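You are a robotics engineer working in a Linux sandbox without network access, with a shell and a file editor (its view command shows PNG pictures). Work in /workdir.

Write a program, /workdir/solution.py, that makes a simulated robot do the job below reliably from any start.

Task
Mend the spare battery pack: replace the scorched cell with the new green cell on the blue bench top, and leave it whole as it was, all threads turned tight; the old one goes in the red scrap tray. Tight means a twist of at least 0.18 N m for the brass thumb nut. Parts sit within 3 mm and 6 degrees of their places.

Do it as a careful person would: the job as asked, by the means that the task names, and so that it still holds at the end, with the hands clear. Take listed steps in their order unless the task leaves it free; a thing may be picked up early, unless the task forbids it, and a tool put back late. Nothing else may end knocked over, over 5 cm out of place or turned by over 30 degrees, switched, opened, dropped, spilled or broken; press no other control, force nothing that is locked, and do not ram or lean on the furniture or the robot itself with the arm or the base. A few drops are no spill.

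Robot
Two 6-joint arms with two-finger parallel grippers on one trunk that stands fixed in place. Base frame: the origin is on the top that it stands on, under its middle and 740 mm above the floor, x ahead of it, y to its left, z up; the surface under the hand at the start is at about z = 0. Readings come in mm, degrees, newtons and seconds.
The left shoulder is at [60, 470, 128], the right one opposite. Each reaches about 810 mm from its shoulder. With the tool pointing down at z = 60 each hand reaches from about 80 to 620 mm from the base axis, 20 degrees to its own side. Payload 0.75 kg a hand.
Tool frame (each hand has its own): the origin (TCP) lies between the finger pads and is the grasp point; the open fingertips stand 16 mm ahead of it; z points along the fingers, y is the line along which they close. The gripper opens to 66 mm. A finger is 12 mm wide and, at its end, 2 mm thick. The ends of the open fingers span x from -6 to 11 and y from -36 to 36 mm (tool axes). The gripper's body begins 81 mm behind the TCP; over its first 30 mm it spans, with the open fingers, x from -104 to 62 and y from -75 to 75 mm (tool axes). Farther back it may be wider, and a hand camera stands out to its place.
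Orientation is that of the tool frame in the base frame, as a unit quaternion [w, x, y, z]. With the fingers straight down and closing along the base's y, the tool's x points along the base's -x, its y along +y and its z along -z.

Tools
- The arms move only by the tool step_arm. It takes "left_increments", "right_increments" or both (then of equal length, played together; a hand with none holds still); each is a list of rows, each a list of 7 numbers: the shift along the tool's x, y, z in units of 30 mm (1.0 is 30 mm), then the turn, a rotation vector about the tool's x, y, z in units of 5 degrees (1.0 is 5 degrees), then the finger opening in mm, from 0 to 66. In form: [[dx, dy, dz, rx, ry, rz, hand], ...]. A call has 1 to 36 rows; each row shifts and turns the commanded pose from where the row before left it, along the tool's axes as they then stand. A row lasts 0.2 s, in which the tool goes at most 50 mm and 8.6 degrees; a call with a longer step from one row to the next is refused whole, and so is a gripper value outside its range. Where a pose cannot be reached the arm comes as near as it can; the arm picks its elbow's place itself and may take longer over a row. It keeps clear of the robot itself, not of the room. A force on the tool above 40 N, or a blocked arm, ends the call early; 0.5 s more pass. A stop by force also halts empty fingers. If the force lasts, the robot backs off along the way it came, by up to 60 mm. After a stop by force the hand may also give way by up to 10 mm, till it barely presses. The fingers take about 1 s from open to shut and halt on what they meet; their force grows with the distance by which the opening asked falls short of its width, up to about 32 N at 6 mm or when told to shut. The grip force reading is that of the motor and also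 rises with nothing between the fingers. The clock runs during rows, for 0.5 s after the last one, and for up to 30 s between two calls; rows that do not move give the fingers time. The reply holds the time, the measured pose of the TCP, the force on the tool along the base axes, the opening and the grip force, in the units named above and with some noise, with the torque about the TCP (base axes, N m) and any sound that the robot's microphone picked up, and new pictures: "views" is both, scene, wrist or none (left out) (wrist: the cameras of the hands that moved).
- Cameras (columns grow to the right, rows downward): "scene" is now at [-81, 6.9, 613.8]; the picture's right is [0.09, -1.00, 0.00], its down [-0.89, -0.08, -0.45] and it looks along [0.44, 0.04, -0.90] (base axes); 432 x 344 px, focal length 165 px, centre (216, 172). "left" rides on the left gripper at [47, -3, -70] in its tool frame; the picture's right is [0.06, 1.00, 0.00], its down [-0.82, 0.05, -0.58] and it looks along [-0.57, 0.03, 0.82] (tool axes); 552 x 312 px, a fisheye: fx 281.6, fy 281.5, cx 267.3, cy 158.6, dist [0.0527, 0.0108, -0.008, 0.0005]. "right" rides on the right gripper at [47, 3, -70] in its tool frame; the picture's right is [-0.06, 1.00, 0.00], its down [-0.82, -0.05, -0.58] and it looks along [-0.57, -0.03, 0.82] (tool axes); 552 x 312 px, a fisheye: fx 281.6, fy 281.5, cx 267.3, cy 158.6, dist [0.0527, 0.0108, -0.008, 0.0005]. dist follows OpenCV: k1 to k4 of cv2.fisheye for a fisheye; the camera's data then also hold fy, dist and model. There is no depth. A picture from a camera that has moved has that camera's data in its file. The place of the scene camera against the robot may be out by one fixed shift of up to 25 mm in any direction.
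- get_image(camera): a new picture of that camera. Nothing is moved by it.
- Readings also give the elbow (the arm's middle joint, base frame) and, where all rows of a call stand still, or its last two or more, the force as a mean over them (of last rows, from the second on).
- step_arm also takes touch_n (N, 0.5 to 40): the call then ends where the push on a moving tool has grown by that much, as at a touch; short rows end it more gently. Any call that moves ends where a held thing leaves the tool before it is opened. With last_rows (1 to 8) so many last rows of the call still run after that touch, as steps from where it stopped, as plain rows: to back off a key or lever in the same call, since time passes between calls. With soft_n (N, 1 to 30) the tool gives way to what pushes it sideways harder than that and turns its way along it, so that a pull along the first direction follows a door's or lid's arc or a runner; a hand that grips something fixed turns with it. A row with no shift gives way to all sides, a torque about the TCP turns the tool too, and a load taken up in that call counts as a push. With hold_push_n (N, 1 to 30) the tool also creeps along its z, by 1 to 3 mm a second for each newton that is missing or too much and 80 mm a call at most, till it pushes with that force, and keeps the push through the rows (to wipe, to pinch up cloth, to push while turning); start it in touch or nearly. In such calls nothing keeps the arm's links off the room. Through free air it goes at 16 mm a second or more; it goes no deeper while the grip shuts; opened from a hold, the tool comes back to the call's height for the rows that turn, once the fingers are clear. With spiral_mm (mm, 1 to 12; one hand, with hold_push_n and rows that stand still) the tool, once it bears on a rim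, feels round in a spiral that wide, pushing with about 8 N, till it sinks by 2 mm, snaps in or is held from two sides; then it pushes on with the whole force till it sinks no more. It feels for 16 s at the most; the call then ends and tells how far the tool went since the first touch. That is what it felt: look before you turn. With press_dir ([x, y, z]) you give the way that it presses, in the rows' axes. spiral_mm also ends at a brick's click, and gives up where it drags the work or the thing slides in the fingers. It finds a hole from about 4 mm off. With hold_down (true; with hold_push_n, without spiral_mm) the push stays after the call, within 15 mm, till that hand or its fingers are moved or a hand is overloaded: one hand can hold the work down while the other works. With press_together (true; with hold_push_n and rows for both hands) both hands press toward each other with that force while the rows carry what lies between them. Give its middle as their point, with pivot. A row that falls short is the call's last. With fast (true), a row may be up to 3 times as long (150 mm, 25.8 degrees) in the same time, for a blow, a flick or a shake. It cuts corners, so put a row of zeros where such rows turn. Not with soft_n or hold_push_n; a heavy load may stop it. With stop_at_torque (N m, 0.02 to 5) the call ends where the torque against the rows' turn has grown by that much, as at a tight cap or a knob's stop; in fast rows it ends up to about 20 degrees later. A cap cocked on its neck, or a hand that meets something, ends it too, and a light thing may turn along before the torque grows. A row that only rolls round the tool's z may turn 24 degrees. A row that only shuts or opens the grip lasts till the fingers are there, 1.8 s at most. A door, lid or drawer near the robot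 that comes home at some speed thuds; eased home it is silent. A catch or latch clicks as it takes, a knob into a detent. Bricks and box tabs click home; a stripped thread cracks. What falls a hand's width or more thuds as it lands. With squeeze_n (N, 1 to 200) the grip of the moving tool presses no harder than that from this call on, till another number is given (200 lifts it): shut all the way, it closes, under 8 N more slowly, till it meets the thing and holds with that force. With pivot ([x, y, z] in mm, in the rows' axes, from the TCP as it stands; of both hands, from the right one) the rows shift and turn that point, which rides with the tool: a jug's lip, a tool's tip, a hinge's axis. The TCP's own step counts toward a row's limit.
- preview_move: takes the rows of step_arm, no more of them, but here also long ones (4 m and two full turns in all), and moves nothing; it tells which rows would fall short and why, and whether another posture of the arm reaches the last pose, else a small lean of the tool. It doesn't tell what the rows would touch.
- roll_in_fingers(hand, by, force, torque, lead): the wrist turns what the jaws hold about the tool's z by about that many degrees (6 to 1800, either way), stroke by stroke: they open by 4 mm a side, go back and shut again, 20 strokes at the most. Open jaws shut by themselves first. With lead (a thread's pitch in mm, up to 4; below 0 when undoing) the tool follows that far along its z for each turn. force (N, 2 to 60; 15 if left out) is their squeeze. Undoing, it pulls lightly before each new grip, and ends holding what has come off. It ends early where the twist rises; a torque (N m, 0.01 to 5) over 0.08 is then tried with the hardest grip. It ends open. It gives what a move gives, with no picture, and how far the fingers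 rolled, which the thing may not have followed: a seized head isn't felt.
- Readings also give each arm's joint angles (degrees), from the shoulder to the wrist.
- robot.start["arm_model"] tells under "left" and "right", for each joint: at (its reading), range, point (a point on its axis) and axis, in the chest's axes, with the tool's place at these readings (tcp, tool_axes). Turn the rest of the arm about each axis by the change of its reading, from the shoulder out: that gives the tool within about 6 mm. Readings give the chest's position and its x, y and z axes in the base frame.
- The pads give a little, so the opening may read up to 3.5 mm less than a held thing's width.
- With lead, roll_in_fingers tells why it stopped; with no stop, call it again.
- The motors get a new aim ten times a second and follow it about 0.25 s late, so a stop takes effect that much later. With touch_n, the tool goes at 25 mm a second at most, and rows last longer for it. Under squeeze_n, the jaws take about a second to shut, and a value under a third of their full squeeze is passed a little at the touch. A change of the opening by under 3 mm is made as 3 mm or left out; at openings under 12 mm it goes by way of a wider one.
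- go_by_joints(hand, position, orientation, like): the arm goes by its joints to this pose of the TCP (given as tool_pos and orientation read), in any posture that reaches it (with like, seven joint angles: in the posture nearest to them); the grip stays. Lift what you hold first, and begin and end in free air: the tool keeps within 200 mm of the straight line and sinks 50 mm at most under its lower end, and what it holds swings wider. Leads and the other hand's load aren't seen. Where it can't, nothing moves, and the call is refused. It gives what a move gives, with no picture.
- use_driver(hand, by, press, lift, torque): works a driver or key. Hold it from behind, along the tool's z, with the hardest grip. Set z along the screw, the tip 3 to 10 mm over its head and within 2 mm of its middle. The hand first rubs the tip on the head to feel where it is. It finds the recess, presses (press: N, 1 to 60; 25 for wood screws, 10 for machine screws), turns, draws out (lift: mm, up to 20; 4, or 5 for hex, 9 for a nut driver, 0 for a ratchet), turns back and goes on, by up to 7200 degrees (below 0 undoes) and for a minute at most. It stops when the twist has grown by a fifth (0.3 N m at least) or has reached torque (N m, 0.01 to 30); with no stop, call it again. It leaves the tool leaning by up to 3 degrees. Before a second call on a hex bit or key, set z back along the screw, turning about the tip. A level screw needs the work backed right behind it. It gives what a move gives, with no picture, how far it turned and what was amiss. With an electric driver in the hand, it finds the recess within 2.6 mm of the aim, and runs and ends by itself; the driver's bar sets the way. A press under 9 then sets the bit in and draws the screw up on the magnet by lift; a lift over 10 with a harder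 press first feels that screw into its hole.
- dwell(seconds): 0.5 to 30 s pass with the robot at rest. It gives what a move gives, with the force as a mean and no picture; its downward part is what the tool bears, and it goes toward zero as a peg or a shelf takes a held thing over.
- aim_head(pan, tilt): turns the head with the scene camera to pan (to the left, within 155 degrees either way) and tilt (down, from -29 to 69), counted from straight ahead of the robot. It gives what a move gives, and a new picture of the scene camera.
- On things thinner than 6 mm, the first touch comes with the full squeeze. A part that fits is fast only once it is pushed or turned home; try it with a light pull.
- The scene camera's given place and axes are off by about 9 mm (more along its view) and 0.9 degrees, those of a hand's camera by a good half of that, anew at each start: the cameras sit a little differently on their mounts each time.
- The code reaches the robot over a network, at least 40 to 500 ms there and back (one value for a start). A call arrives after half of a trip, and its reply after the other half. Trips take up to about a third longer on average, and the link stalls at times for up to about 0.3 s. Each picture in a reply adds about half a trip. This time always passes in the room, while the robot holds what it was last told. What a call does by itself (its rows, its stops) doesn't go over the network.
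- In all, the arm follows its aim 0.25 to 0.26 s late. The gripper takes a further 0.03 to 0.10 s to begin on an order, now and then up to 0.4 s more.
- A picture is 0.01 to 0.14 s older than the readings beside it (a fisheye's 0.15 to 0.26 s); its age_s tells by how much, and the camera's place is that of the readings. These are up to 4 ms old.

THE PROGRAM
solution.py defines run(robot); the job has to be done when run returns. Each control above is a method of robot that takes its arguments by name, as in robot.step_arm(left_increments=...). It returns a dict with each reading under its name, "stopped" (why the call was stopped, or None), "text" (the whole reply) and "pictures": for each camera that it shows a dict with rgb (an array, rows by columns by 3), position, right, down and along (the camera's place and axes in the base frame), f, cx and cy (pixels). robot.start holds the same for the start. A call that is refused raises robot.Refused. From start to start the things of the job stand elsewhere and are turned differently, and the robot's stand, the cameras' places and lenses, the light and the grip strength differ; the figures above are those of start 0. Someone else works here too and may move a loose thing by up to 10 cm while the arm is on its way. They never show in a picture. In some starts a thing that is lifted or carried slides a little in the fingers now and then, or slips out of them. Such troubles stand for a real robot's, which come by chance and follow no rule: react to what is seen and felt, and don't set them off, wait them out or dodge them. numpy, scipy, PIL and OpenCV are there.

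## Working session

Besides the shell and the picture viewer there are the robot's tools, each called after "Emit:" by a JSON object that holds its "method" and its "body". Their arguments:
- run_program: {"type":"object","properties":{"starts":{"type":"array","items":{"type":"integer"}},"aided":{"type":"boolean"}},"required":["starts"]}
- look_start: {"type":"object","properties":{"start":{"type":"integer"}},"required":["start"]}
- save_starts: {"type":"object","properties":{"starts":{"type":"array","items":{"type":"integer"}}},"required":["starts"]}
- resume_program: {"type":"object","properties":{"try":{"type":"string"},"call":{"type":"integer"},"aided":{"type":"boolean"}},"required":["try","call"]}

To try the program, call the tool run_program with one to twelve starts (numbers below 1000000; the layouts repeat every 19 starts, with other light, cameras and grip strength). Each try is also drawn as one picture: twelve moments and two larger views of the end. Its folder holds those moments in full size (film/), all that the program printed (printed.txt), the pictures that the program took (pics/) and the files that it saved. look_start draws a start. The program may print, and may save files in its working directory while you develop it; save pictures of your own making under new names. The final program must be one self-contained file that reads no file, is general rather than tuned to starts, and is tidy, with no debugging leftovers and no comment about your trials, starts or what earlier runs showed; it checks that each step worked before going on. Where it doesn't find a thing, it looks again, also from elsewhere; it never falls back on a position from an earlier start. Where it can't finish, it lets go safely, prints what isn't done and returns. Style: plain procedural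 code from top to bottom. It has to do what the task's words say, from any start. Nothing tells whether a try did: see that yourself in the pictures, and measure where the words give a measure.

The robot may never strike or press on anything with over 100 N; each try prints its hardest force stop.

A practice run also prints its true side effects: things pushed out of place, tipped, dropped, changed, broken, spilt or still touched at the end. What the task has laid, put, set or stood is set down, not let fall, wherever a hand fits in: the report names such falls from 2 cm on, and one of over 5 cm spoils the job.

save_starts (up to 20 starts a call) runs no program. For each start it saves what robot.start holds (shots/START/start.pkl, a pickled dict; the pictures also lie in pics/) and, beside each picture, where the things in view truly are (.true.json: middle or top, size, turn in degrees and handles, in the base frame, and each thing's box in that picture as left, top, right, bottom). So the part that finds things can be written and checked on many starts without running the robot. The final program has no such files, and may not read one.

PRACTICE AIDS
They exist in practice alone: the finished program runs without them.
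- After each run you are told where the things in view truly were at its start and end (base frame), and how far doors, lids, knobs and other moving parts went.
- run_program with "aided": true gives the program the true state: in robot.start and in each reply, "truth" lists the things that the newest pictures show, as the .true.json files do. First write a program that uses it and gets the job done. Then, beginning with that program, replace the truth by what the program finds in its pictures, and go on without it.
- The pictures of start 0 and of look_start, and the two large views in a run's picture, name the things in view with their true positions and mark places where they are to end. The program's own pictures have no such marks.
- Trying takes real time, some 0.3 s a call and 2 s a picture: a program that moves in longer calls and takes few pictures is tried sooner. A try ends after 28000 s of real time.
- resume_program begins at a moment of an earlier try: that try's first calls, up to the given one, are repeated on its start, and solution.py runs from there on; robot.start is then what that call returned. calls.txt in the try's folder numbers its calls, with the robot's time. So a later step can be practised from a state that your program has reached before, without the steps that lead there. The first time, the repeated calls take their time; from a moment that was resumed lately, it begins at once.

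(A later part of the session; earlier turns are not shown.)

View /workdir/dev/a.png

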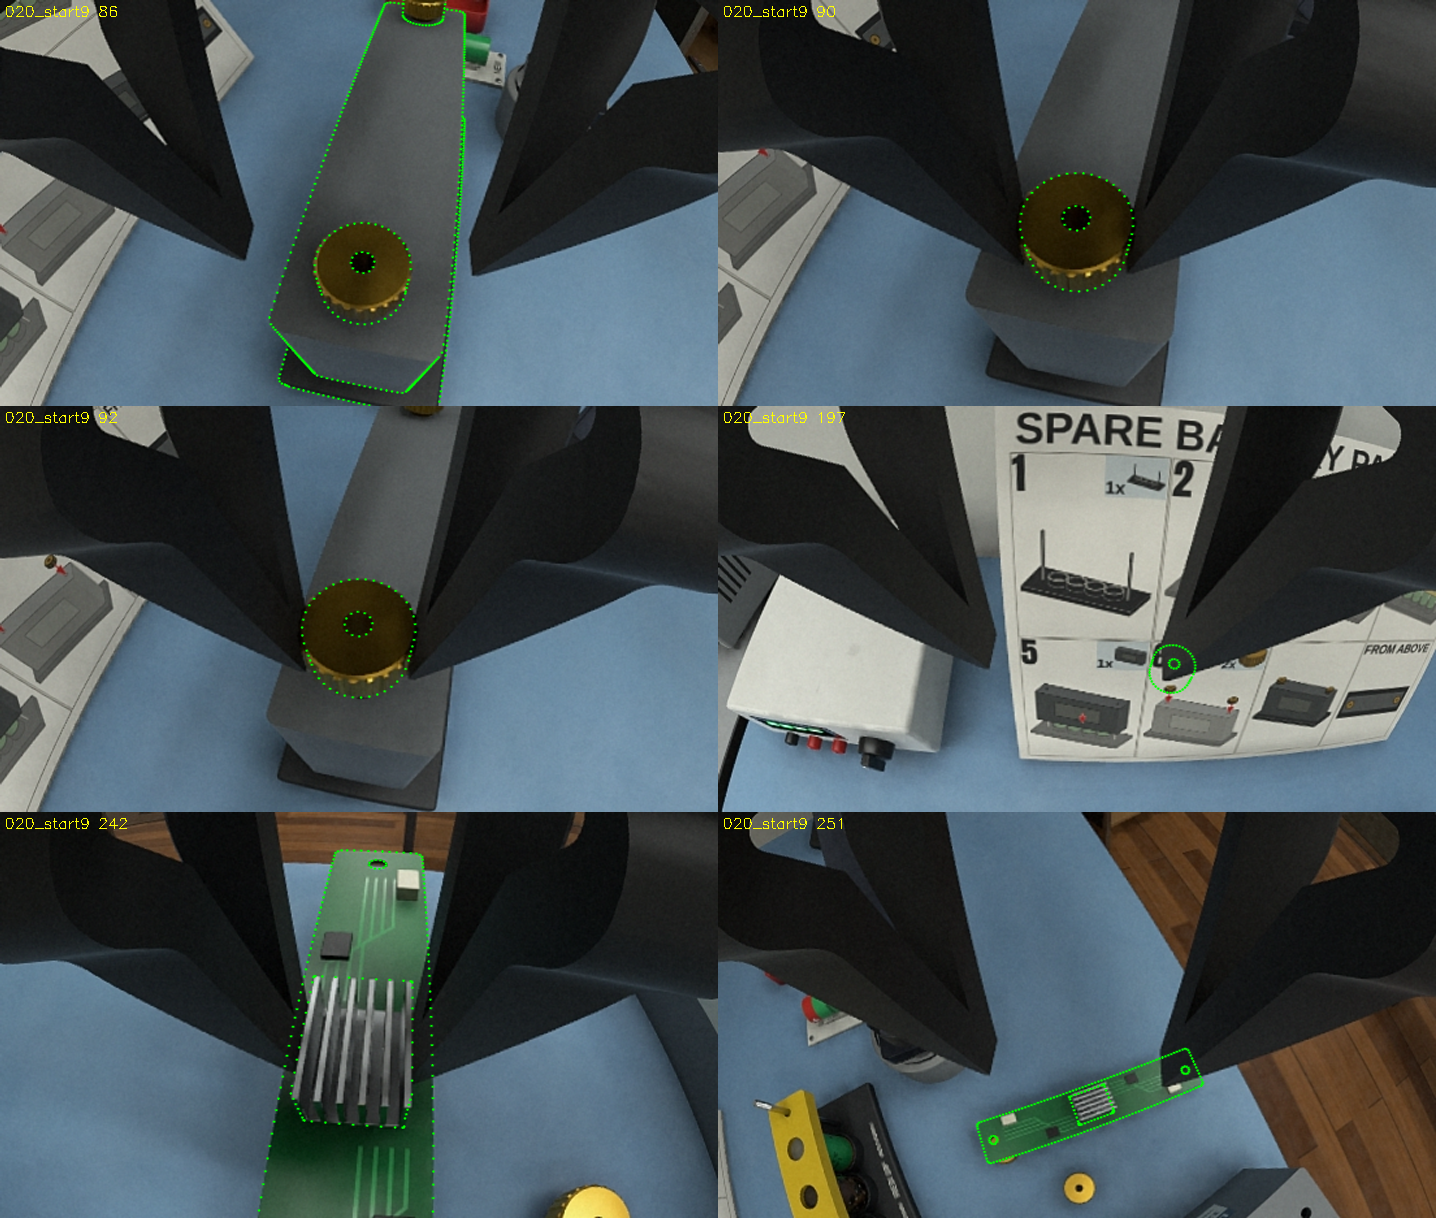

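```bash
cd /workdir && ls && wc -l src/* dev/*.py && cat src/_head.py src/a_geom.py src/b_edges.py src/c_parts.py
```

```text
dev
pics
runs
shots
solution.py
src
start0
     8 src/_head.py
    60 src/a_geom.py
   178 src/b_edges.py
    21 src/c_parts.py
   108 src/d_arm.py
    81 src/e_vision.py
   162 src/f_find.py
   146 src/g_motion.py
   133 src/h_survey.py
   239 src/i_handle.py
   111 src/j_nuts.py
   112 src/k_cells.py
    99 src/l_run.py
    17 dev/an.py
     9 dev/build.py
    47 dev/core.py
    13 dev/core0.py
     7 dev/crop.py
    53 dev/devlog.py
    25 dev/dims.py
    20 dev/e1.py
    24 dev/e2.py
     9 dev/ed.py
    92 dev/edge.py
    15 dev/kin.py
    29 dev/lay.py
    38 dev/lib0.py
    49 dev/lib1.py
   122 dev/lib2.py
    30 dev/lib3.py
    19 dev/mont.py
    15 dev/plot.py
     4 dev/sf.py
     6 dev/t1.py
    12 dev/t10.py
    16 dev/t11.py
    13 dev/t12.py
    10 dev/t13.py
    22 dev/t14.py
    11 dev/t15.py
    27 dev/t2.py
    13 dev/t20.py
    24 dev/t21.py
    11 dev/t22.py
    12 dev/t23.py
    14 dev/t24.py
    20 dev/t25.py
    14 dev/t26.py
     7 dev/t27.py
     8 dev/t28.py
    37 dev/t3.py
    22 dev/t4.py
    14 dev/t5.py
    25 dev/t6.py
    17 dev/t7.py
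    22 dev/t8.py
     5 dev/t9.py
     4 dev/tr.py
    41 dev/vis.py
  2522 total
from types import SimpleNamespace as Record

import cv2
import numpy as np
from numpy.linalg import inv, norm
from scipy.spatial.transform import Rotation


# ------------------------------------------------------------------ geometry
# Poses are 4 x 4 matrices in millimetres; angles are in degrees.

def rotation(vector):
    return cv2.Rodrigues(np.radians(np.asarray(vector, float)))[0]


def rotation_vector(matrix):
    return Rotation.from_matrix(matrix[:3, :3]).as_rotvec(degrees=True)


def pose(position=(0, 0, 0), turn=(0, 0, 0)):
    """A pose from a position and a rotation (a vector or a matrix)."""
    result = np.eye(4)
    result[:3, :3] = turn if np.ndim(turn) == 2 else rotation(turn)
    result[:3, 3] = position
    return result


def flat(x, y, z=0.0, yaw=0.0):
    return pose((x, y, z), (0, 0, yaw))


def nudged(base, step):
    """The pose after a shift and a turn (six numbers) along its own axes."""
    return base @ pose(step[:3], step[3:])


def difference(base, other):
    """The six numbers that nudge base onto other."""
    between = inv(base) @ other
    return np.r_[between[:3, 3], rotation_vector(between)]


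def raised(base, height):
    return flat(0, 0, height) @ base


def placed(base, points):
    return np.asarray(points, float) @ base[:3, :3].T + base[:3, 3]


def heading(base):
    return np.degrees(np.arctan2(base[1, 0], base[0, 0]))


def wrapped(angle):
    return (angle + 180) % 360 - 180


def tool_pose(position, yaw, pitch=0.0):
    """Fingers down, the camera looking toward yaw; pitch swings the fingers that way."""
    return flat(*position, yaw) @ pose(turn=(0, 180 - pitch, 0))


def squared(matrix):
    left, _, right = np.linalg.svd(np.array(matrix, float))
    return left @ right


# ------------------------------------------------------------------ shapes and their edges
# A shape is a list of upright blocks with rounded corners; one without height is a mark.
# A block's weight tells how much its edges count in a fit.

NEAR_REACHES, WIDE_REACHES = (6, 4, 3, 2, 2), (11, 8, 5, 3.5, 2.5, 2, 2)


def block(half_x, half_y, corner, bottom, top, colour=None, x=0.0, weight=1.0):
    return Record(half=np.array([half_x, half_y], float), corner=corner, bottom=bottom, top=top,
                  colour=colour, middle=np.array([x, 0.0]), weight=weight)


def disc(radius, bottom, top, colour=None, x=0.0, weight=1.0):
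    return block(radius, radius, radius, bottom, top, colour, x, weight)


def lifted(shape, height, x=0.0, weight=1.0):
    return [Record(**{**vars(b), "bottom": b.bottom + height, "top": b.top + height,
                      "middle": b.middle + (x, 0), "weight": b.weight * weight}) for b in shape]


def outline(b, spacing):
    """Points round a block and their outward normals, in plan."""
    inner = b.half - b.corner
    count = max(3, int(np.pi / 2 * b.corner / spacing * 1.5))
    points, normals = [], []
    for quarter, signs in enumerate(((1, 1), (-1, 1), (-1, -1), (1, -1))):
        angles = (quarter + (np.arange(count) + 0.5) / count) * np.pi / 2
        arc = np.c_[np.cos(angles), np.sin(angles)]
        side = np.array([-np.sin(quarter * np.pi / 2), np.cos(quarter * np.pi / 2)])
        length = 2 * inner[quarter % 2]
        steps = int(length / spacing)
        along = np.outer((np.arange(steps) + 0.5) * length / max(steps, 1), (-side[1], side[0]))
        points += [inner * signs + b.corner * arc, inner * signs + b.corner * side + along]
        normals += [arc, np.tile(side, (steps, 1))]
    return np.vstack(points) + b.middle, np.vstack(normals)


def hidden_by(b, points, eye):
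    """Which points does the block hide from the eye?"""
    rays = eye - points
    rays[np.abs(rays) < 1e-9] = 1e-9
    low = (np.r_[b.middle - b.half, b.bottom] + 0.05 - points) / rays
    high = (np.r_[b.middle + b.half, b.top] - 0.05 - points) / rays
    enter, leave = np.minimum(low, high).max(1), np.maximum(low, high).min(1)
    if b.corner == b.half[0]:
        offset = points[:, :2] - b.middle
        square = (rays[:, :2] ** 2).sum(1)
        nearest = -(offset * rays[:, :2]).sum(1) / square
        depth = nearest ** 2 - ((offset ** 2).sum(1) - b.corner ** 2) / square
        enter = np.maximum(enter, nearest - np.sqrt(np.maximum(depth, 0)))
        leave = np.minimum(leave, nearest + np.sqrt(np.maximum(depth, 0)))
    return (leave > np.maximum(enter, 0) + 1e-6) & (enter < 1)


def visible_edges(shape, eye, spacing=2.5):
    """Points on the outlines and marks that the eye sees, with their directions and weights."""
    found = []
    for b in shape:
        if not b.weight:
            continue
        plan, normals = outline(b, spacing)
        facing = ((eye[:2] - plan) * normals).sum(1) > 0
        along = np.c_[-normals[:, 1], normals[:, 0], np.zeros(len(plan))]
        rims = [(b.top, facing != (eye[2] > b.top)), (b.bottom, facing != (eye[2] < b.bottom))]
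        if b.top == b.bottom:
            rims = [(b.top, np.ones(len(plan), bool))]
        points = [np.c_[plan, np.full(len(plan), z)][shown] for z, shown in rims]
        directions = [along[shown] for _, shown in rims]
        heights = np.arange(b.bottom + spacing / 2, b.top, spacing)
        for k in np.flatnonzero(facing != np.roll(facing, 1)):
            centre = plan[k] - b.corner * normals[k]
            to_eye = eye[:2] - centre
            angle = np.arctan2(to_eye[1], to_eye[0]) + (-1 if facing[k] else 1) * np.arccos(
                min(1.0, b.corner / norm(to_eye)))
            rim = centre + b.corner * np.array([np.cos(angle), np.sin(angle)])
            points.append(np.c_[np.tile(rim, (len(heights), 1)), heights])
            directions.append(np.tile((0.0, 0.0, 1.0), (len(heights), 1)))
        points, directions = np.vstack(points), np.vstack(directions)
        shown = np.ones(len(points), bool)
        for other in shape:
            if other is not b and other.top > other.bottom:
                shown &= ~hidden_by(other, points, eye)
        found.append((points[shown], directions[shown], np.full(shown.sum(), b.weight)))
    return [np.concatenate(part) for part in zip(*found)]


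def project(picture, points):
    """Pixels of points given in the camera's axes."""
    lens = picture.lens
    radius = np.hypot(points[..., 0], points[..., 1]) + 1e-9
    if lens.get("model") == "fisheye":
        angle = np.arctan2(radius, points[..., 2])
        spread = angle * np.polyval([*lens["dist"][::-1], 1], np.minimum(angle, 1.4) ** 2)
    else:
        spread = radius / np.maximum(points[..., 2], 1e-3)
    focal = (lens["f"], lens.get("fy", lens["f"]))
    return points[..., :2] * (spread / radius)[..., None] * focal + (lens["cx"], lens["cy"])


def sample(image, pixels):
    grid = np.clip(pixels, -1e4, 1e4).astype(np.float32)
    return cv2.remap(image, grid if grid.ndim == 3 else grid[:, None], None, cv2.INTER_LINEAR)


def nearest_edges(picture, pixels, normals, reach):
    """How far along each normal the likeliest edge lies, how strong it is and whether it can be seen."""
    steps = np.arange(-reach - 1, reach + 1.01, 0.5)
    lines = pixels[:, None] + steps[:, None] * normals[:, None]
    across = (normals[:, ::-1] * (1.2, -1.2))[:, None]
    profile = sum(sample(picture.rgb, lines + side * across) for side in (-1, 0, 1)) / 3
    slope = norm(profile[:, 2:] - profile[:, :-2], axis=2)
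    steps, clear = steps[1:-1], sample(picture.clear, lines)[:, 1:-1] > 0.99
    peak = np.zeros_like(clear)
    peak[:, 1:-1] = (slope[:, 1:-1] >= slope[:, :-2]) & (slope[:, 1:-1] > slope[:, 2:])
    merit = (peak & clear) * np.sqrt(slope) * np.exp(-(steps / reach) ** 2)
    rows, best = np.arange(len(pixels)), np.clip(merit.argmax(1), 1, len(steps) - 2)
    before, top, after = (slope[rows, best + k] for k in (-1, 0, 1))
    offset = steps[best] + np.clip((before - after) / np.minimum(before - 2 * top + after, -1e-6), -2, 2) / 4
    return offset, top * (merit[rows, best] > 0), clear[:, len(steps) // 2]


def edge_pixels(picture, relative, points, directions):
    """Where edge points fall in the picture, and the directions across them there."""
    pixels = project(picture, placed(relative, points))
    tangents = project(picture, placed(relative, points + 0.1 * directions)) - pixels
    return pixels, tangents[:, ::-1] * (1, -1) / (norm(tangents, axis=1, keepdims=True) + 1e-12)


def slide_to_edges(picture, shape, relative):
    """The shift along a long shape's x that best brings its crosswise edges onto the picture's."""
    points, directions, _ = visible_edges(shape, inv(relative)[:3, 3])
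    crosswise = abs(directions[:, 0]) < 0.7
    shifts, scores = np.arange(-60, 60.1, 1.0), []
    for shift in shifts:
        pixels, normals = edge_pixels(picture, relative, points[crosswise] + (shift, 0, 0), directions[crosswise])
        step = norm(sample(picture.rgb, pixels + 1.5 * normals) - sample(picture.rgb, pixels - 1.5 * normals), axis=2)
        scores.append(((np.minimum(step / 25, 1) - 0.5) * sample(picture.clear, pixels)).sum())
    return shifts[np.argmax(scores)]


def fit_edges(picture, edges_for, seen_from, prior, covariance, start=None, reaches=NEAR_REACHES):
    """Adjust a state so that a shape's edges lie on the picture's.

    seen_from(state) is the shape's pose in the camera's axes, edges_for(eye) its edges.
    """
    stiffness = inv(covariance)
    state = np.array(prior if start is None else start, float)
    result = Record(state=state, covariance=covariance, support=0.0, share=0.0)
    for reach in reaches:
        relative = seen_from(state)
        points, directions, worth = edges_for(inv(relative)[:3, 3])
        if len(points) < 8:
            return result
        pixels, normals = edge_pixels(picture, relative, points, directions)
        offsets, strength, clear = nearest_edges(picture, pixels, normals, reach)
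        used = clear & (strength > 2.5)
        if used.sum() < 8:
            return result
        by_pose = np.stack([((project(picture, placed(nudged(relative, step), points)) - pixels)
                             * normals).sum(1) for step in np.eye(6) * 0.01], 1) / 0.01
        by_state = np.stack([difference(relative, seen_from(state + step))
                             for step in np.eye(len(state)) * 0.01], 1) / 0.01
        slopes, width = by_pose @ by_state, max(0.6, 0.3 * reach)
        trust = used * worth * np.minimum(strength / 12, 1) / width ** 2 / max(2, worth[used].sum() / 60)
        change = np.zeros(len(state))
        for _ in range(5):
            weights = trust / (1 + ((offsets - slopes @ change) / width) ** 2) ** 2
            normal = slopes.T @ (slopes * weights[:, None]) + stiffness
            change = np.linalg.solve(normal, slopes.T @ (weights * offsets) - stiffness @ (state - prior))
        state = state + change
    agree = used * np.exp(-((offsets - slopes @ change) / 1.3) ** 2) * np.minimum(strength / 6, 1)
    crosswise = clear & (abs(directions[:, 0]) < 0.7)
    share = min(agree.sum() / clear.sum(), (agree[crosswise].sum() + 2) / (crosswise.sum() + 2))
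    strain = (state - prior) @ stiffness @ (state - prior)
    return Record(state=state, covariance=inv(normal), share=share, support=share * agree.sum() - strain)



# ------------------------------------------------------------------ the things of the job
# Each shape has its origin under its middle and its x along its length.

STUD_X, STUD_TOP, CUP_TOP = (-92.0, 92.0), 126.0, 28.0
SLOT_X = (-60.0, -20.0, 20.0, 60.0)
SEAT = {"cell": 14.0, "spacer": 76.0, "board": 84.7, "hood": 14.0, "nut": 116.0}
CELL_LENGTH, CRADLE_HEIGHT, TRAY_FLOOR = 70.0, 22.0, 4.0
NUT_REST, NUT_TURNS = 122.0, 6.1

NUT = [disc(13.1, 1.5, 15), disc(12.5, 15.5, 15.5, "yellow", weight=0), disc(3.15, 16, 16, weight=2)]
HOOD = [block(110.6, 27.5, 4.4, 0.4, 102, "grey"), *(disc(3.7, 102, 102, x=x) for x in STUD_X)]
BOARD = [block(102.8, 18.9, 3.4, 5.3, 6.4, "green"), block(15.5, 12, 0.5, 6.4, 22.5, weight=0.4),
         *(disc(3.6, 6.4, 6.4, x=x) for x in STUD_X)]
SPACER = [block(105, 22, 4.6, 0.2, 13.4, "yellow"), *(disc(9.3, 13.4, 13.4, x=x) for x in SLOT_X),
          *(disc(3.5, 13.4, 13.4, x=x) for x in STUD_X)]
NEW_CELL = [disc(16, 0.6, 55, "green"), disc(16, 55, 69.4, "red"), disc(13, 0, 0.6), disc(7, 69.4, 70.2)]
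OLD_CELL = [disc(16, 0.6, 69.4, "brown")]
TRAY = [block(65, 55, 10, 1, 32, "red")]
BASE = [block(119.9, 45.8, 3.6, 3.3, 12, "dark"), *(disc(2.65, 14, STUD_TOP, x=x) for x in STUD_X),
        *(disc(18.7, 14, CUP_TOP, x=x, weight=0) for x in SLOT_X)]
```

```bash
cd /workdir && cat src/d_arm.py src/e_vision.py src/f_find.py
```

```text
# ------------------------------------------------------------------ the arms
# An arm's errors are twelve numbers: six for the joints' readings and six for the camera's mount.

JOINTS = [0, 1, 3, 4, 5, 6]
JOINT_DOUBT = (1.0, 1.0, 1.0, 2.5, 2.5, 4.0)
MOUNT_DOUBT = (4.0, 4.0, 6.0, 0.35, 0.35, 0.35)


def new_arm(robot, name):
    start = robot.start
    model, lens = start["arm_model"][name], start["pictures"][name]
    chest = np.array(start["chest position"])
    axes = np.array(model["axis"])[JOINTS]
    arm = Record(robot=robot, name=name, axes=axes / norm(axes, axis=1, keepdims=True),
                 points=np.array(model["point"])[JOINTS] + chest,
                 home=np.array(model["at"])[JOINTS], limits=np.array(model["range"])[JOINTS],
                 home_tool=pose(model["tcp"] + chest, squared(model["tool_axes"]).T),
                 errors=np.zeros(12), doubt=np.diag(np.r_[JOINT_DOUBT, MOUNT_DOUBT, np.ones(6)] ** 2),
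                 tracking=False, opening=66.0, load=None, hold=None)
    arm.shoulder = arm.points[1]
    take_readings(arm, start)
    arm.aim, arm.last_view = arm.joints, arm.joints
    camera = pose(lens["position"], squared([lens["right"], lens["down"], lens["along"]]).T)
    arm.mount = inv(forward(arm, arm.joints)) @ camera
    return arm


def chain(arm, joints):
    """The tool's pose, and how it shifts and turns for a degree of each joint."""
    moved, axes, points = np.eye(4), [], []
    for axis, point, angle in zip(arm.axes, arm.points, joints - arm.home):
        axes.append(moved[:3, :3] @ axis)
        points.append(placed(moved, point))
        turn = rotation(axis * angle)
        moved = moved @ pose(point - turn @ point, turn)
    tool = moved @ arm.home_tool
    return tool, np.c_[np.radians(np.cross(axes, tool[:3, 3] - points)), axes].T


def forward(arm, joints):
    return chain(arm, joints)[0]


def gap(base, other):
    """The shift and turn from one pose to another, along the base frame's axes."""
    return np.r_[other[:3, 3] - base[:3, 3], rotation_vector(other[:3, :3] @ base[:3, :3].T)]


def take_readings(arm, reply):
    """Blend the rounded joint angles with the tool's pose into finer angles."""
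    w, x, y, z = reply[arm.name + "_orientation"]
    read = pose(reply[arm.name + "_tool_pos"], Rotation.from_quat([x, y, z, w]).as_matrix())
    joints = np.array(reply[arm.name + "_joint angles"])[JOINTS]
    tool, slopes = chain(arm, joints)
    weights = 1 / np.repeat([0.08, 0.05, 0.035], [3, 3, 6])
    arm.joints = joints + np.linalg.lstsq(np.vstack([slopes, np.eye(6)]) * weights[:, None],
                                          np.r_[gap(tool, read), np.zeros(6)] * weights, rcond=None)[0]
    arm.width = reply[arm.name + "_gripper_width"]
    arm.twist = np.dot(reply[arm.name + "_torque"], tool[:3, 2])
    arm.stopped = reply.get("stopped")


def tool_now(arm):
    return forward(arm, arm.joints + arm.errors[:6])


def mount_of(arm, errors=None):
    return nudged(arm.mount, (arm.errors if errors is None else errors)[6:12])


def camera_of(arm, picture, errors=None):
    errors = arm.errors if errors is None else errors
    return forward(arm, picture.joints + errors[:6]) @ mount_of(arm, errors)


def joints_for(arm, goal):
    """The joint readings at which the tool truly has this pose, with the elbow up; None out of reach."""
    joints = np.array([bearing(arm, goal[:3, 3]) * arm.axes[0, 2], 0, 80, 0, 95, 0.0])
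    turn = forward(arm, joints)[:3, :3].T @ goal[:3, :3]
    joints[5] = -np.degrees(np.arctan2(turn[1, 0] - turn[0, 1], turn[0, 0] + turn[1, 1]))
    weights = np.repeat([1.0, 3.0], 3)
    for _ in range(40):
        tool, slopes = chain(arm, joints)
        miss, slopes = gap(tool, goal) * weights, slopes * weights[:, None]
        if norm(miss) < 0.01:
            return wrapped(joints - arm.errors[:6])
        step = np.linalg.solve(slopes.T @ slopes + 0.003 * np.eye(6), slopes.T @ miss)
        joints = joints + step * min(1, 20 / abs(step).max())
    return None


def bearing(arm, point):
    return np.degrees(np.arctan2(point[1] - arm.shoulder[1], point[0] - arm.shoulder[0]))


def radius_of(arm, point):
    return norm(np.asarray(point)[..., :2] - arm.shoulder[:2], axis=-1)


def strain_of(arm, goal):
    """0 for a comfortable pose, more for one near full stretch or a joint's end."""
    joints = joints_for(arm, goal)
    if joints is None:
        return 1000.0
    stretch = norm(placed(goal, (0, 0, -200)) - arm.shoulder)
    beyond = np.maximum(arm.limits[:, 0] + 8 - joints, joints - arm.limits[:, 1] + 8)
    return max(stretch - 565, 0) + 10 * np.maximum(beyond, 0).sum()

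# ------------------------------------------------------------------ pictures

def colour_maps(rgb):
    """For each colour a map that is 1 where the picture has it, balanced on the blue bench top."""
    red, green, blue = np.log(rgb + 6).transpose(2, 0, 1)
    warm, cool, light = red - green, blue - green, green - np.log(125)
    bench = (cool - warm > 0.2) & (abs(warm + 0.22) < 0.22) & (cool < 0.4) & (light > -0.7)
    if bench.mean() > 0.04:
        warm = warm - np.median(warm[bench]) - 0.22
        cool = cool - np.median(cool[bench]) + 0.13
        light = light - np.median(green[bench]) + np.log(125)
    plain = (abs(warm) < 0.2) & (abs(cool) < 0.22) & (cool - warm < 0.23)
    return {"blue": (cool - warm > 0.23) & (cool > 0.02) & (warm > -0.5) & (light > -0.9),
            "yellow": (cool < np.where(light > 0.35, -0.25, -0.75)) & (warm > -0.15) & (warm < 0.6),
            "green": (warm < -0.5) & (cool < -0.1),
            "red": (warm > 0.7) & (cool > -0.5),
            "brown": (warm > -0.03) & (warm < 0.8) & (light < -0.4),
            "grey": plain & (light > -0.95) & (light < 0.25),
            "dark": (abs(warm) < 0.3) & (abs(cool) < 0.3) & (light < -0.55)}


def finger_lines(width, side):
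    """A finger's outline as its camera sees it: root, two corners of the tip, knuckle, housing."""
    corners = np.array([(-40.0, 2.0, -108.0), (-0.3, 0.0, 15.3), (8.7, 0.0, 16.0), (22.0, 17.7, -38.9),
                        (22.0, 150.0, -38.9)])
    return (corners + (0, width / 2, 0)) * (1, side, 1)


def finger_edges(width):
    points, directions = [], []
    for side in (-1, 1):
        root, far, near, knuckle, _ = finger_lines(width, side)
        for start, end, length in ((far, root, 35), (far, near, 8), (near, knuckle, 45)):
            direction = (end - start) / norm(end - start)
            steps = np.arange(1.0, length, length / 14)
            points.append(start + steps[:, None] * direction)
            directions.append(np.tile(direction, (len(steps), 1)))
    points = np.vstack(points)
    return points, np.vstack(directions), np.ones(len(points))


def mask_fingers(arm, picture):
    """Mark the part of the picture that the fingers leave clear."""
    covered = np.zeros(picture.rgb.shape[:2], np.uint8)
    for side in (-1, 1):
        corners = finger_lines(picture.width, side)
        line = np.vstack([np.linspace(a, b, 20) for a, b in zip(corners, corners[1:])])
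        pixels = project(picture, placed(inv(mount_of(arm)), line))
        beyond = [(side * 2000, pixels[-1, 1]), (side * 2000, 2000), (pixels[0, 0], 2000)]
        cv2.fillPoly(covered, [np.vstack([pixels, beyond]).astype(np.int32)], 1)
    picture.clear = 1 - cv2.dilate(covered, np.ones((7, 7), np.uint8)).astype(np.float32)
    picture.clear[[0, 1, -2, -1]] = picture.clear[:, [0, 1, -2, -1]] = 0


def new_picture(arm, lens):
    rgb = cv2.GaussianBlur(np.asarray(lens["rgb"], np.float32), (0, 0), 0.7)
    picture = Record(lens=lens, rgb=rgb, colours=colour_maps(rgb), joints=arm.joints, width=arm.width)
    mask_fingers(arm, picture)
    return picture


def calibrate_mount(arm, pictures):
    """Find the camera's place on the hand from the dark fingers, which stand alike in all pictures."""
    blend = Record(lens=pictures[0].lens, rgb=np.max([p.rgb for p in pictures], 0),
                   clear=np.ones_like(pictures[0].clear))
    edges = points, directions, _ = finger_edges(pictures[0].width)
    brightness = cv2.GaussianBlur(np.minimum(blend.rgb[..., 2], 110), (0, 0), 2)
    inside = placed(inv(arm.mount), points)
    inward = np.cross(inside, directions @ arm.mount[:3, :3])
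    inward *= (np.sign((inward @ arm.mount[:3, :3].T)[:, 1] * points[:, 1]) / norm(inward, axis=1))[:, None]
    shifts = np.mgrid[-15:15.1:1.5, -15:15.1:1.5, -21:21.1:3].reshape(3, -1).T
    sides = [sample(brightness, project(blend, inside + step * inward - shifts[:, None])) for step in (-1, 1)]
    start = np.r_[shifts[abs(sides[0] - sides[1]).sum(1).argmax()], 0, 0, 0]
    fit = fit_edges(blend, lambda eye: edges, lambda state: inv(nudged(arm.mount, state)),
                    np.zeros(6), np.diag(MOUNT_DOUBT) ** 2, start)
    if fit.share > 0.5:
        arm.errors[6:], arm.doubt[6:12, 6:12] = fit.state, fit.covariance + np.diag([0.09] * 3 + [0] * 3)
        for picture in pictures:
            mask_fingers(arm, picture)
    return fit.share > 0.5

# ------------------------------------------------------------------ finding things

def new_thing(name, shape, turns):
    """turns: through how many degrees about the upright the thing has to be sought."""
    return Record(name=name, shape=shape, turns=turns, pose=None, spot=None,
                  doubt=np.array([8, 8, 1.5, 0.6, 0.6, 4]))


def colour_probes(shape):
    """Points that should and should not show a colour: (colour, points, weight) for each group."""
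    groups = []
    for b in shape:
        if b.colour is None:
            continue
        plan, normals = outline(b, b.half.sum() / 7)
        inside = np.vstack([plan - 3 * normals, (plan[::2] - b.middle) * (0.8, 0.4) + b.middle])
        inset = min(3, (b.top - b.bottom) / 4)
        for z in (b.bottom + inset, b.top - inset):
            for ring, weight in ((inside, 1.0), (plan + 5 * normals, -0.5)):
                groups.append((b.colour, np.c_[ring, np.full(len(ring), z)], weight / len(ring)))
    return groups


def telling(shape, colour, points, weight, eye):
    """Which probes tell something from this eye: inner ones not hidden, outer ones off the outline."""
    shown = np.ones(len(points), bool)
    for b in shape:
        if b.top > b.bottom and (b.colour == colour) == (weight < 0):
            shown &= ~hidden_by(b, points if weight > 0 else 3 * points - 2 * eye, eye)
    return points[shown]


def colour_votes(picture, colour, pixels):
    """1 where the colour shows, -1 where it does not and 0 where nothing can be seen."""
    return sample((2 * picture.colours[colour].astype(np.float32) - 1) * picture.clear, pixels)


def colour_match(picture, shape, relative):
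    """How well the colours agree with a shape at a pose in the camera's axes, from -1 to 1."""
    agreed, seen = 0.0, 1e-6
    for colour, points, weight in colour_probes(shape):
        points = telling(shape, colour, points, weight, inv(relative)[:3, 3])
        if len(points):
            pixels = project(picture, placed(relative, points))
            agreed += weight * colour_votes(picture, colour, pixels).sum()
            seen += abs(weight) * sample(picture.clear, pixels).sum()
    return agreed / seen


def search(picture, camera, thing, around, span, count=3):
    """The likeliest poses of a thing by its colours, shifted by up to span and turned from a pose."""
    cell = 2.0 if span < 130 else 4.0
    reach, size = int(140 / cell), 2 * int(span / cell) + 1
    steps = (np.arange(size + 2 * reach) - reach - size // 2) * cell
    yaws = np.arange(0, max(thing.turns, 1), 4.0) - thing.turns // 8 * 4
    scores, total, layers = np.zeros((len(yaws), size, size), np.float32), 1e-6, {}
    origin, attitude = flat(*around[:3, 3]), pose(turn=around[:3, :3])
    for colour, points, weight in colour_probes(thing.shape):
        if weight > 0:
            points = telling(thing.shape, colour, points, weight, 1e5 * around[2, :3])
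        points = placed(attitude, points)
        total += abs(weight) * len(points)
        turned = np.rint([placed(flat(0, 0, 0, yaw), points)[:, :2] / cell for yaw in yaws]).astype(int) + reach
        for k, height in enumerate(np.rint(points[:, 2] / 3) * 3):
            if (colour, height) not in layers:
                plane = np.stack(np.broadcast_arrays(steps[:, None], steps, height), -1)
                layers[colour, height] = colour_votes(
                    picture, colour, project(picture, placed(inv(camera) @ origin, plane)))
            layer = layers[colour, height] * np.float32(weight)
            for score, (i, j) in zip(scores, turned[:, k]):
                score += layer[i:i + size, j:j + size]
    steps = steps[reach:reach + size]
    best = scores.max(0) / total - 0.1 * np.hypot(steps[:, None], steps) / span
    poses = []
    while len(poses) < count and best.max() > 0.05:
        i, j = np.unravel_index(best.argmax(), best.shape)
        poses.append(origin @ flat(steps[i], steps[j], 0, yaws[scores[:, i, j].argmax()]) @ attitude)
        best[np.hypot(steps[:, None] - steps[i], steps - steps[j]) < 14] = -1
    return poses


def rated(picture, shape, fit, relative):
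    fit.relative, fit.colour = relative, colour_match(picture, shape, relative)
    fit.good = fit.share > 0.5 and fit.colour > 0.4 and fit.support > 8 or fit.share > 0.66 and fit.support > 40
    fit.merit = fit.support * (0.3 + max(fit.colour, 0))
    return fit


def fit_thing(arm, picture, thing, place, tracked=False):
    """Fit a thing's pose, and with it the arm's errors, to a picture."""
    doubt = arm.doubt.copy()
    if not tracked:
        upright = np.kron(np.eye(2), place[:3, :3])
        doubt[12:], doubt[:, 12:] = 0, 0
        doubt[12:, 12:] = upright.T @ np.diag(thing.doubt ** 2) @ upright
    moved = norm((picture.joints - arm.last_view)[:5])
    doubt += np.diag(np.r_[np.full(6, 0.0004 + 0.00001 * moved ** 2), np.zeros(6), 0.04, 0.04, 0, 0, 0, 0.01])

    def seen_from(state):
        return inv(camera_of(arm, picture, state)) @ nudged(place, state[12:])

    fit = fit_edges(picture, lambda eye: visible_edges(thing.shape, eye), seen_from,
                    np.r_[arm.errors, np.zeros(6)], doubt, reaches=NEAR_REACHES if tracked else WIDE_REACHES)
    fit.pose, fit.tracked = nudged(place, fit.state[12:]), tracked
    return rated(picture, thing.shape, fit, seen_from(fit.state))


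def locate(arm, picture, thing, span=110, around=None):
    """Update a thing's pose from a picture, if it shows there. Views of the pack also calibrate the arm."""
    is_pack = thing.name == "pack"
    starts = search(picture, camera_of(arm, picture), thing, thing.pose if around is None else around, span)
    fits = [fit_thing(arm, picture, thing, place) for place in starts]
    if fits and thing.shape[0].half[0] > 80:
        first = max(fits, key=lambda f: f.merit)
        shift = slide_to_edges(picture, thing.shape, first.relative)
        fits.append(fit_thing(arm, picture, thing, first.pose @ flat(shift, 0)))
    if thing.pose is not None:
        fits.append(fit_thing(arm, picture, thing, thing.pose, is_pack and arm.tracking))
        fits[-1].merit *= 1.15
    fit = max((f for f in fits if f.good), key=lambda f: f.merit, default=None)
    log_fits(arm, picture, thing, fits, fit)  #DEV
    if fit and is_pack:
        arm.errors, arm.doubt, arm.last_view, arm.tracking = fit.state[:12], fit.covariance, picture.joints, True
    if fit:
        thing.pose = camera_of(arm, picture) @ fit.relative
    return fit


def locate_load(arm, picture):
    """Update how the held thing sits in the fingers; False if it does not show there."""
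    shape, camera = arm.load.shape, inv(mount_of(arm))

    def attempt(hold, doubt):
        def seen_from(state):
            return camera @ pose(state[:3], state[3:]) @ hold

        fit = fit_edges(picture, lambda eye: visible_edges(shape, eye, 1.5), seen_from,
                        np.zeros(6), np.diag(doubt) ** 2)
        return rated(picture, shape, fit, seen_from(fit.state))

    fits = [attempt(arm.hold, (0.7, 0.7, 0.7, 0.7, 0.7, 1.0))]
    fits[0].merit *= 1.15
    if fits[0].share < 0.75 or norm(fits[0].state) > 1.5:
        fits += [attempt(pose((x, 0, z), (0, pitch, 0)) @ arm.hold, (2, 1, 2, 1, 3, 1))
                 for x in (0, -4, 4) for z in (0, 5, 10) for pitch in (0, -6, 6)]
    fit = max((f for f in fits if f.good), key=lambda f: f.merit, default=None)
    log_hold(arm, picture, fits, fit)  #DEV
    if fit:
        arm.hold = inv(camera) @ fit.relative
    return fit is not None


def mask_load(arm, picture):
    covered = np.zeros(picture.clear.shape, np.uint8)
    relative = inv(mount_of(arm)) @ arm.hold
    for b in arm.load.shape:
        plan, _ = outline(b, 8)
        for z in np.linspace(b.bottom, b.top, int((b.top - b.bottom) / 6) + 2):
            pixels = project(picture, placed(relative, np.c_[plan, np.full(len(plan), z)]))
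            cv2.fillPoly(covered, [np.clip(pixels, -3000, 3000).astype(np.int32)], 1)
    picture.clear = picture.clear * (1 - cv2.dilate(covered, np.ones((9, 9), np.uint8)))
```

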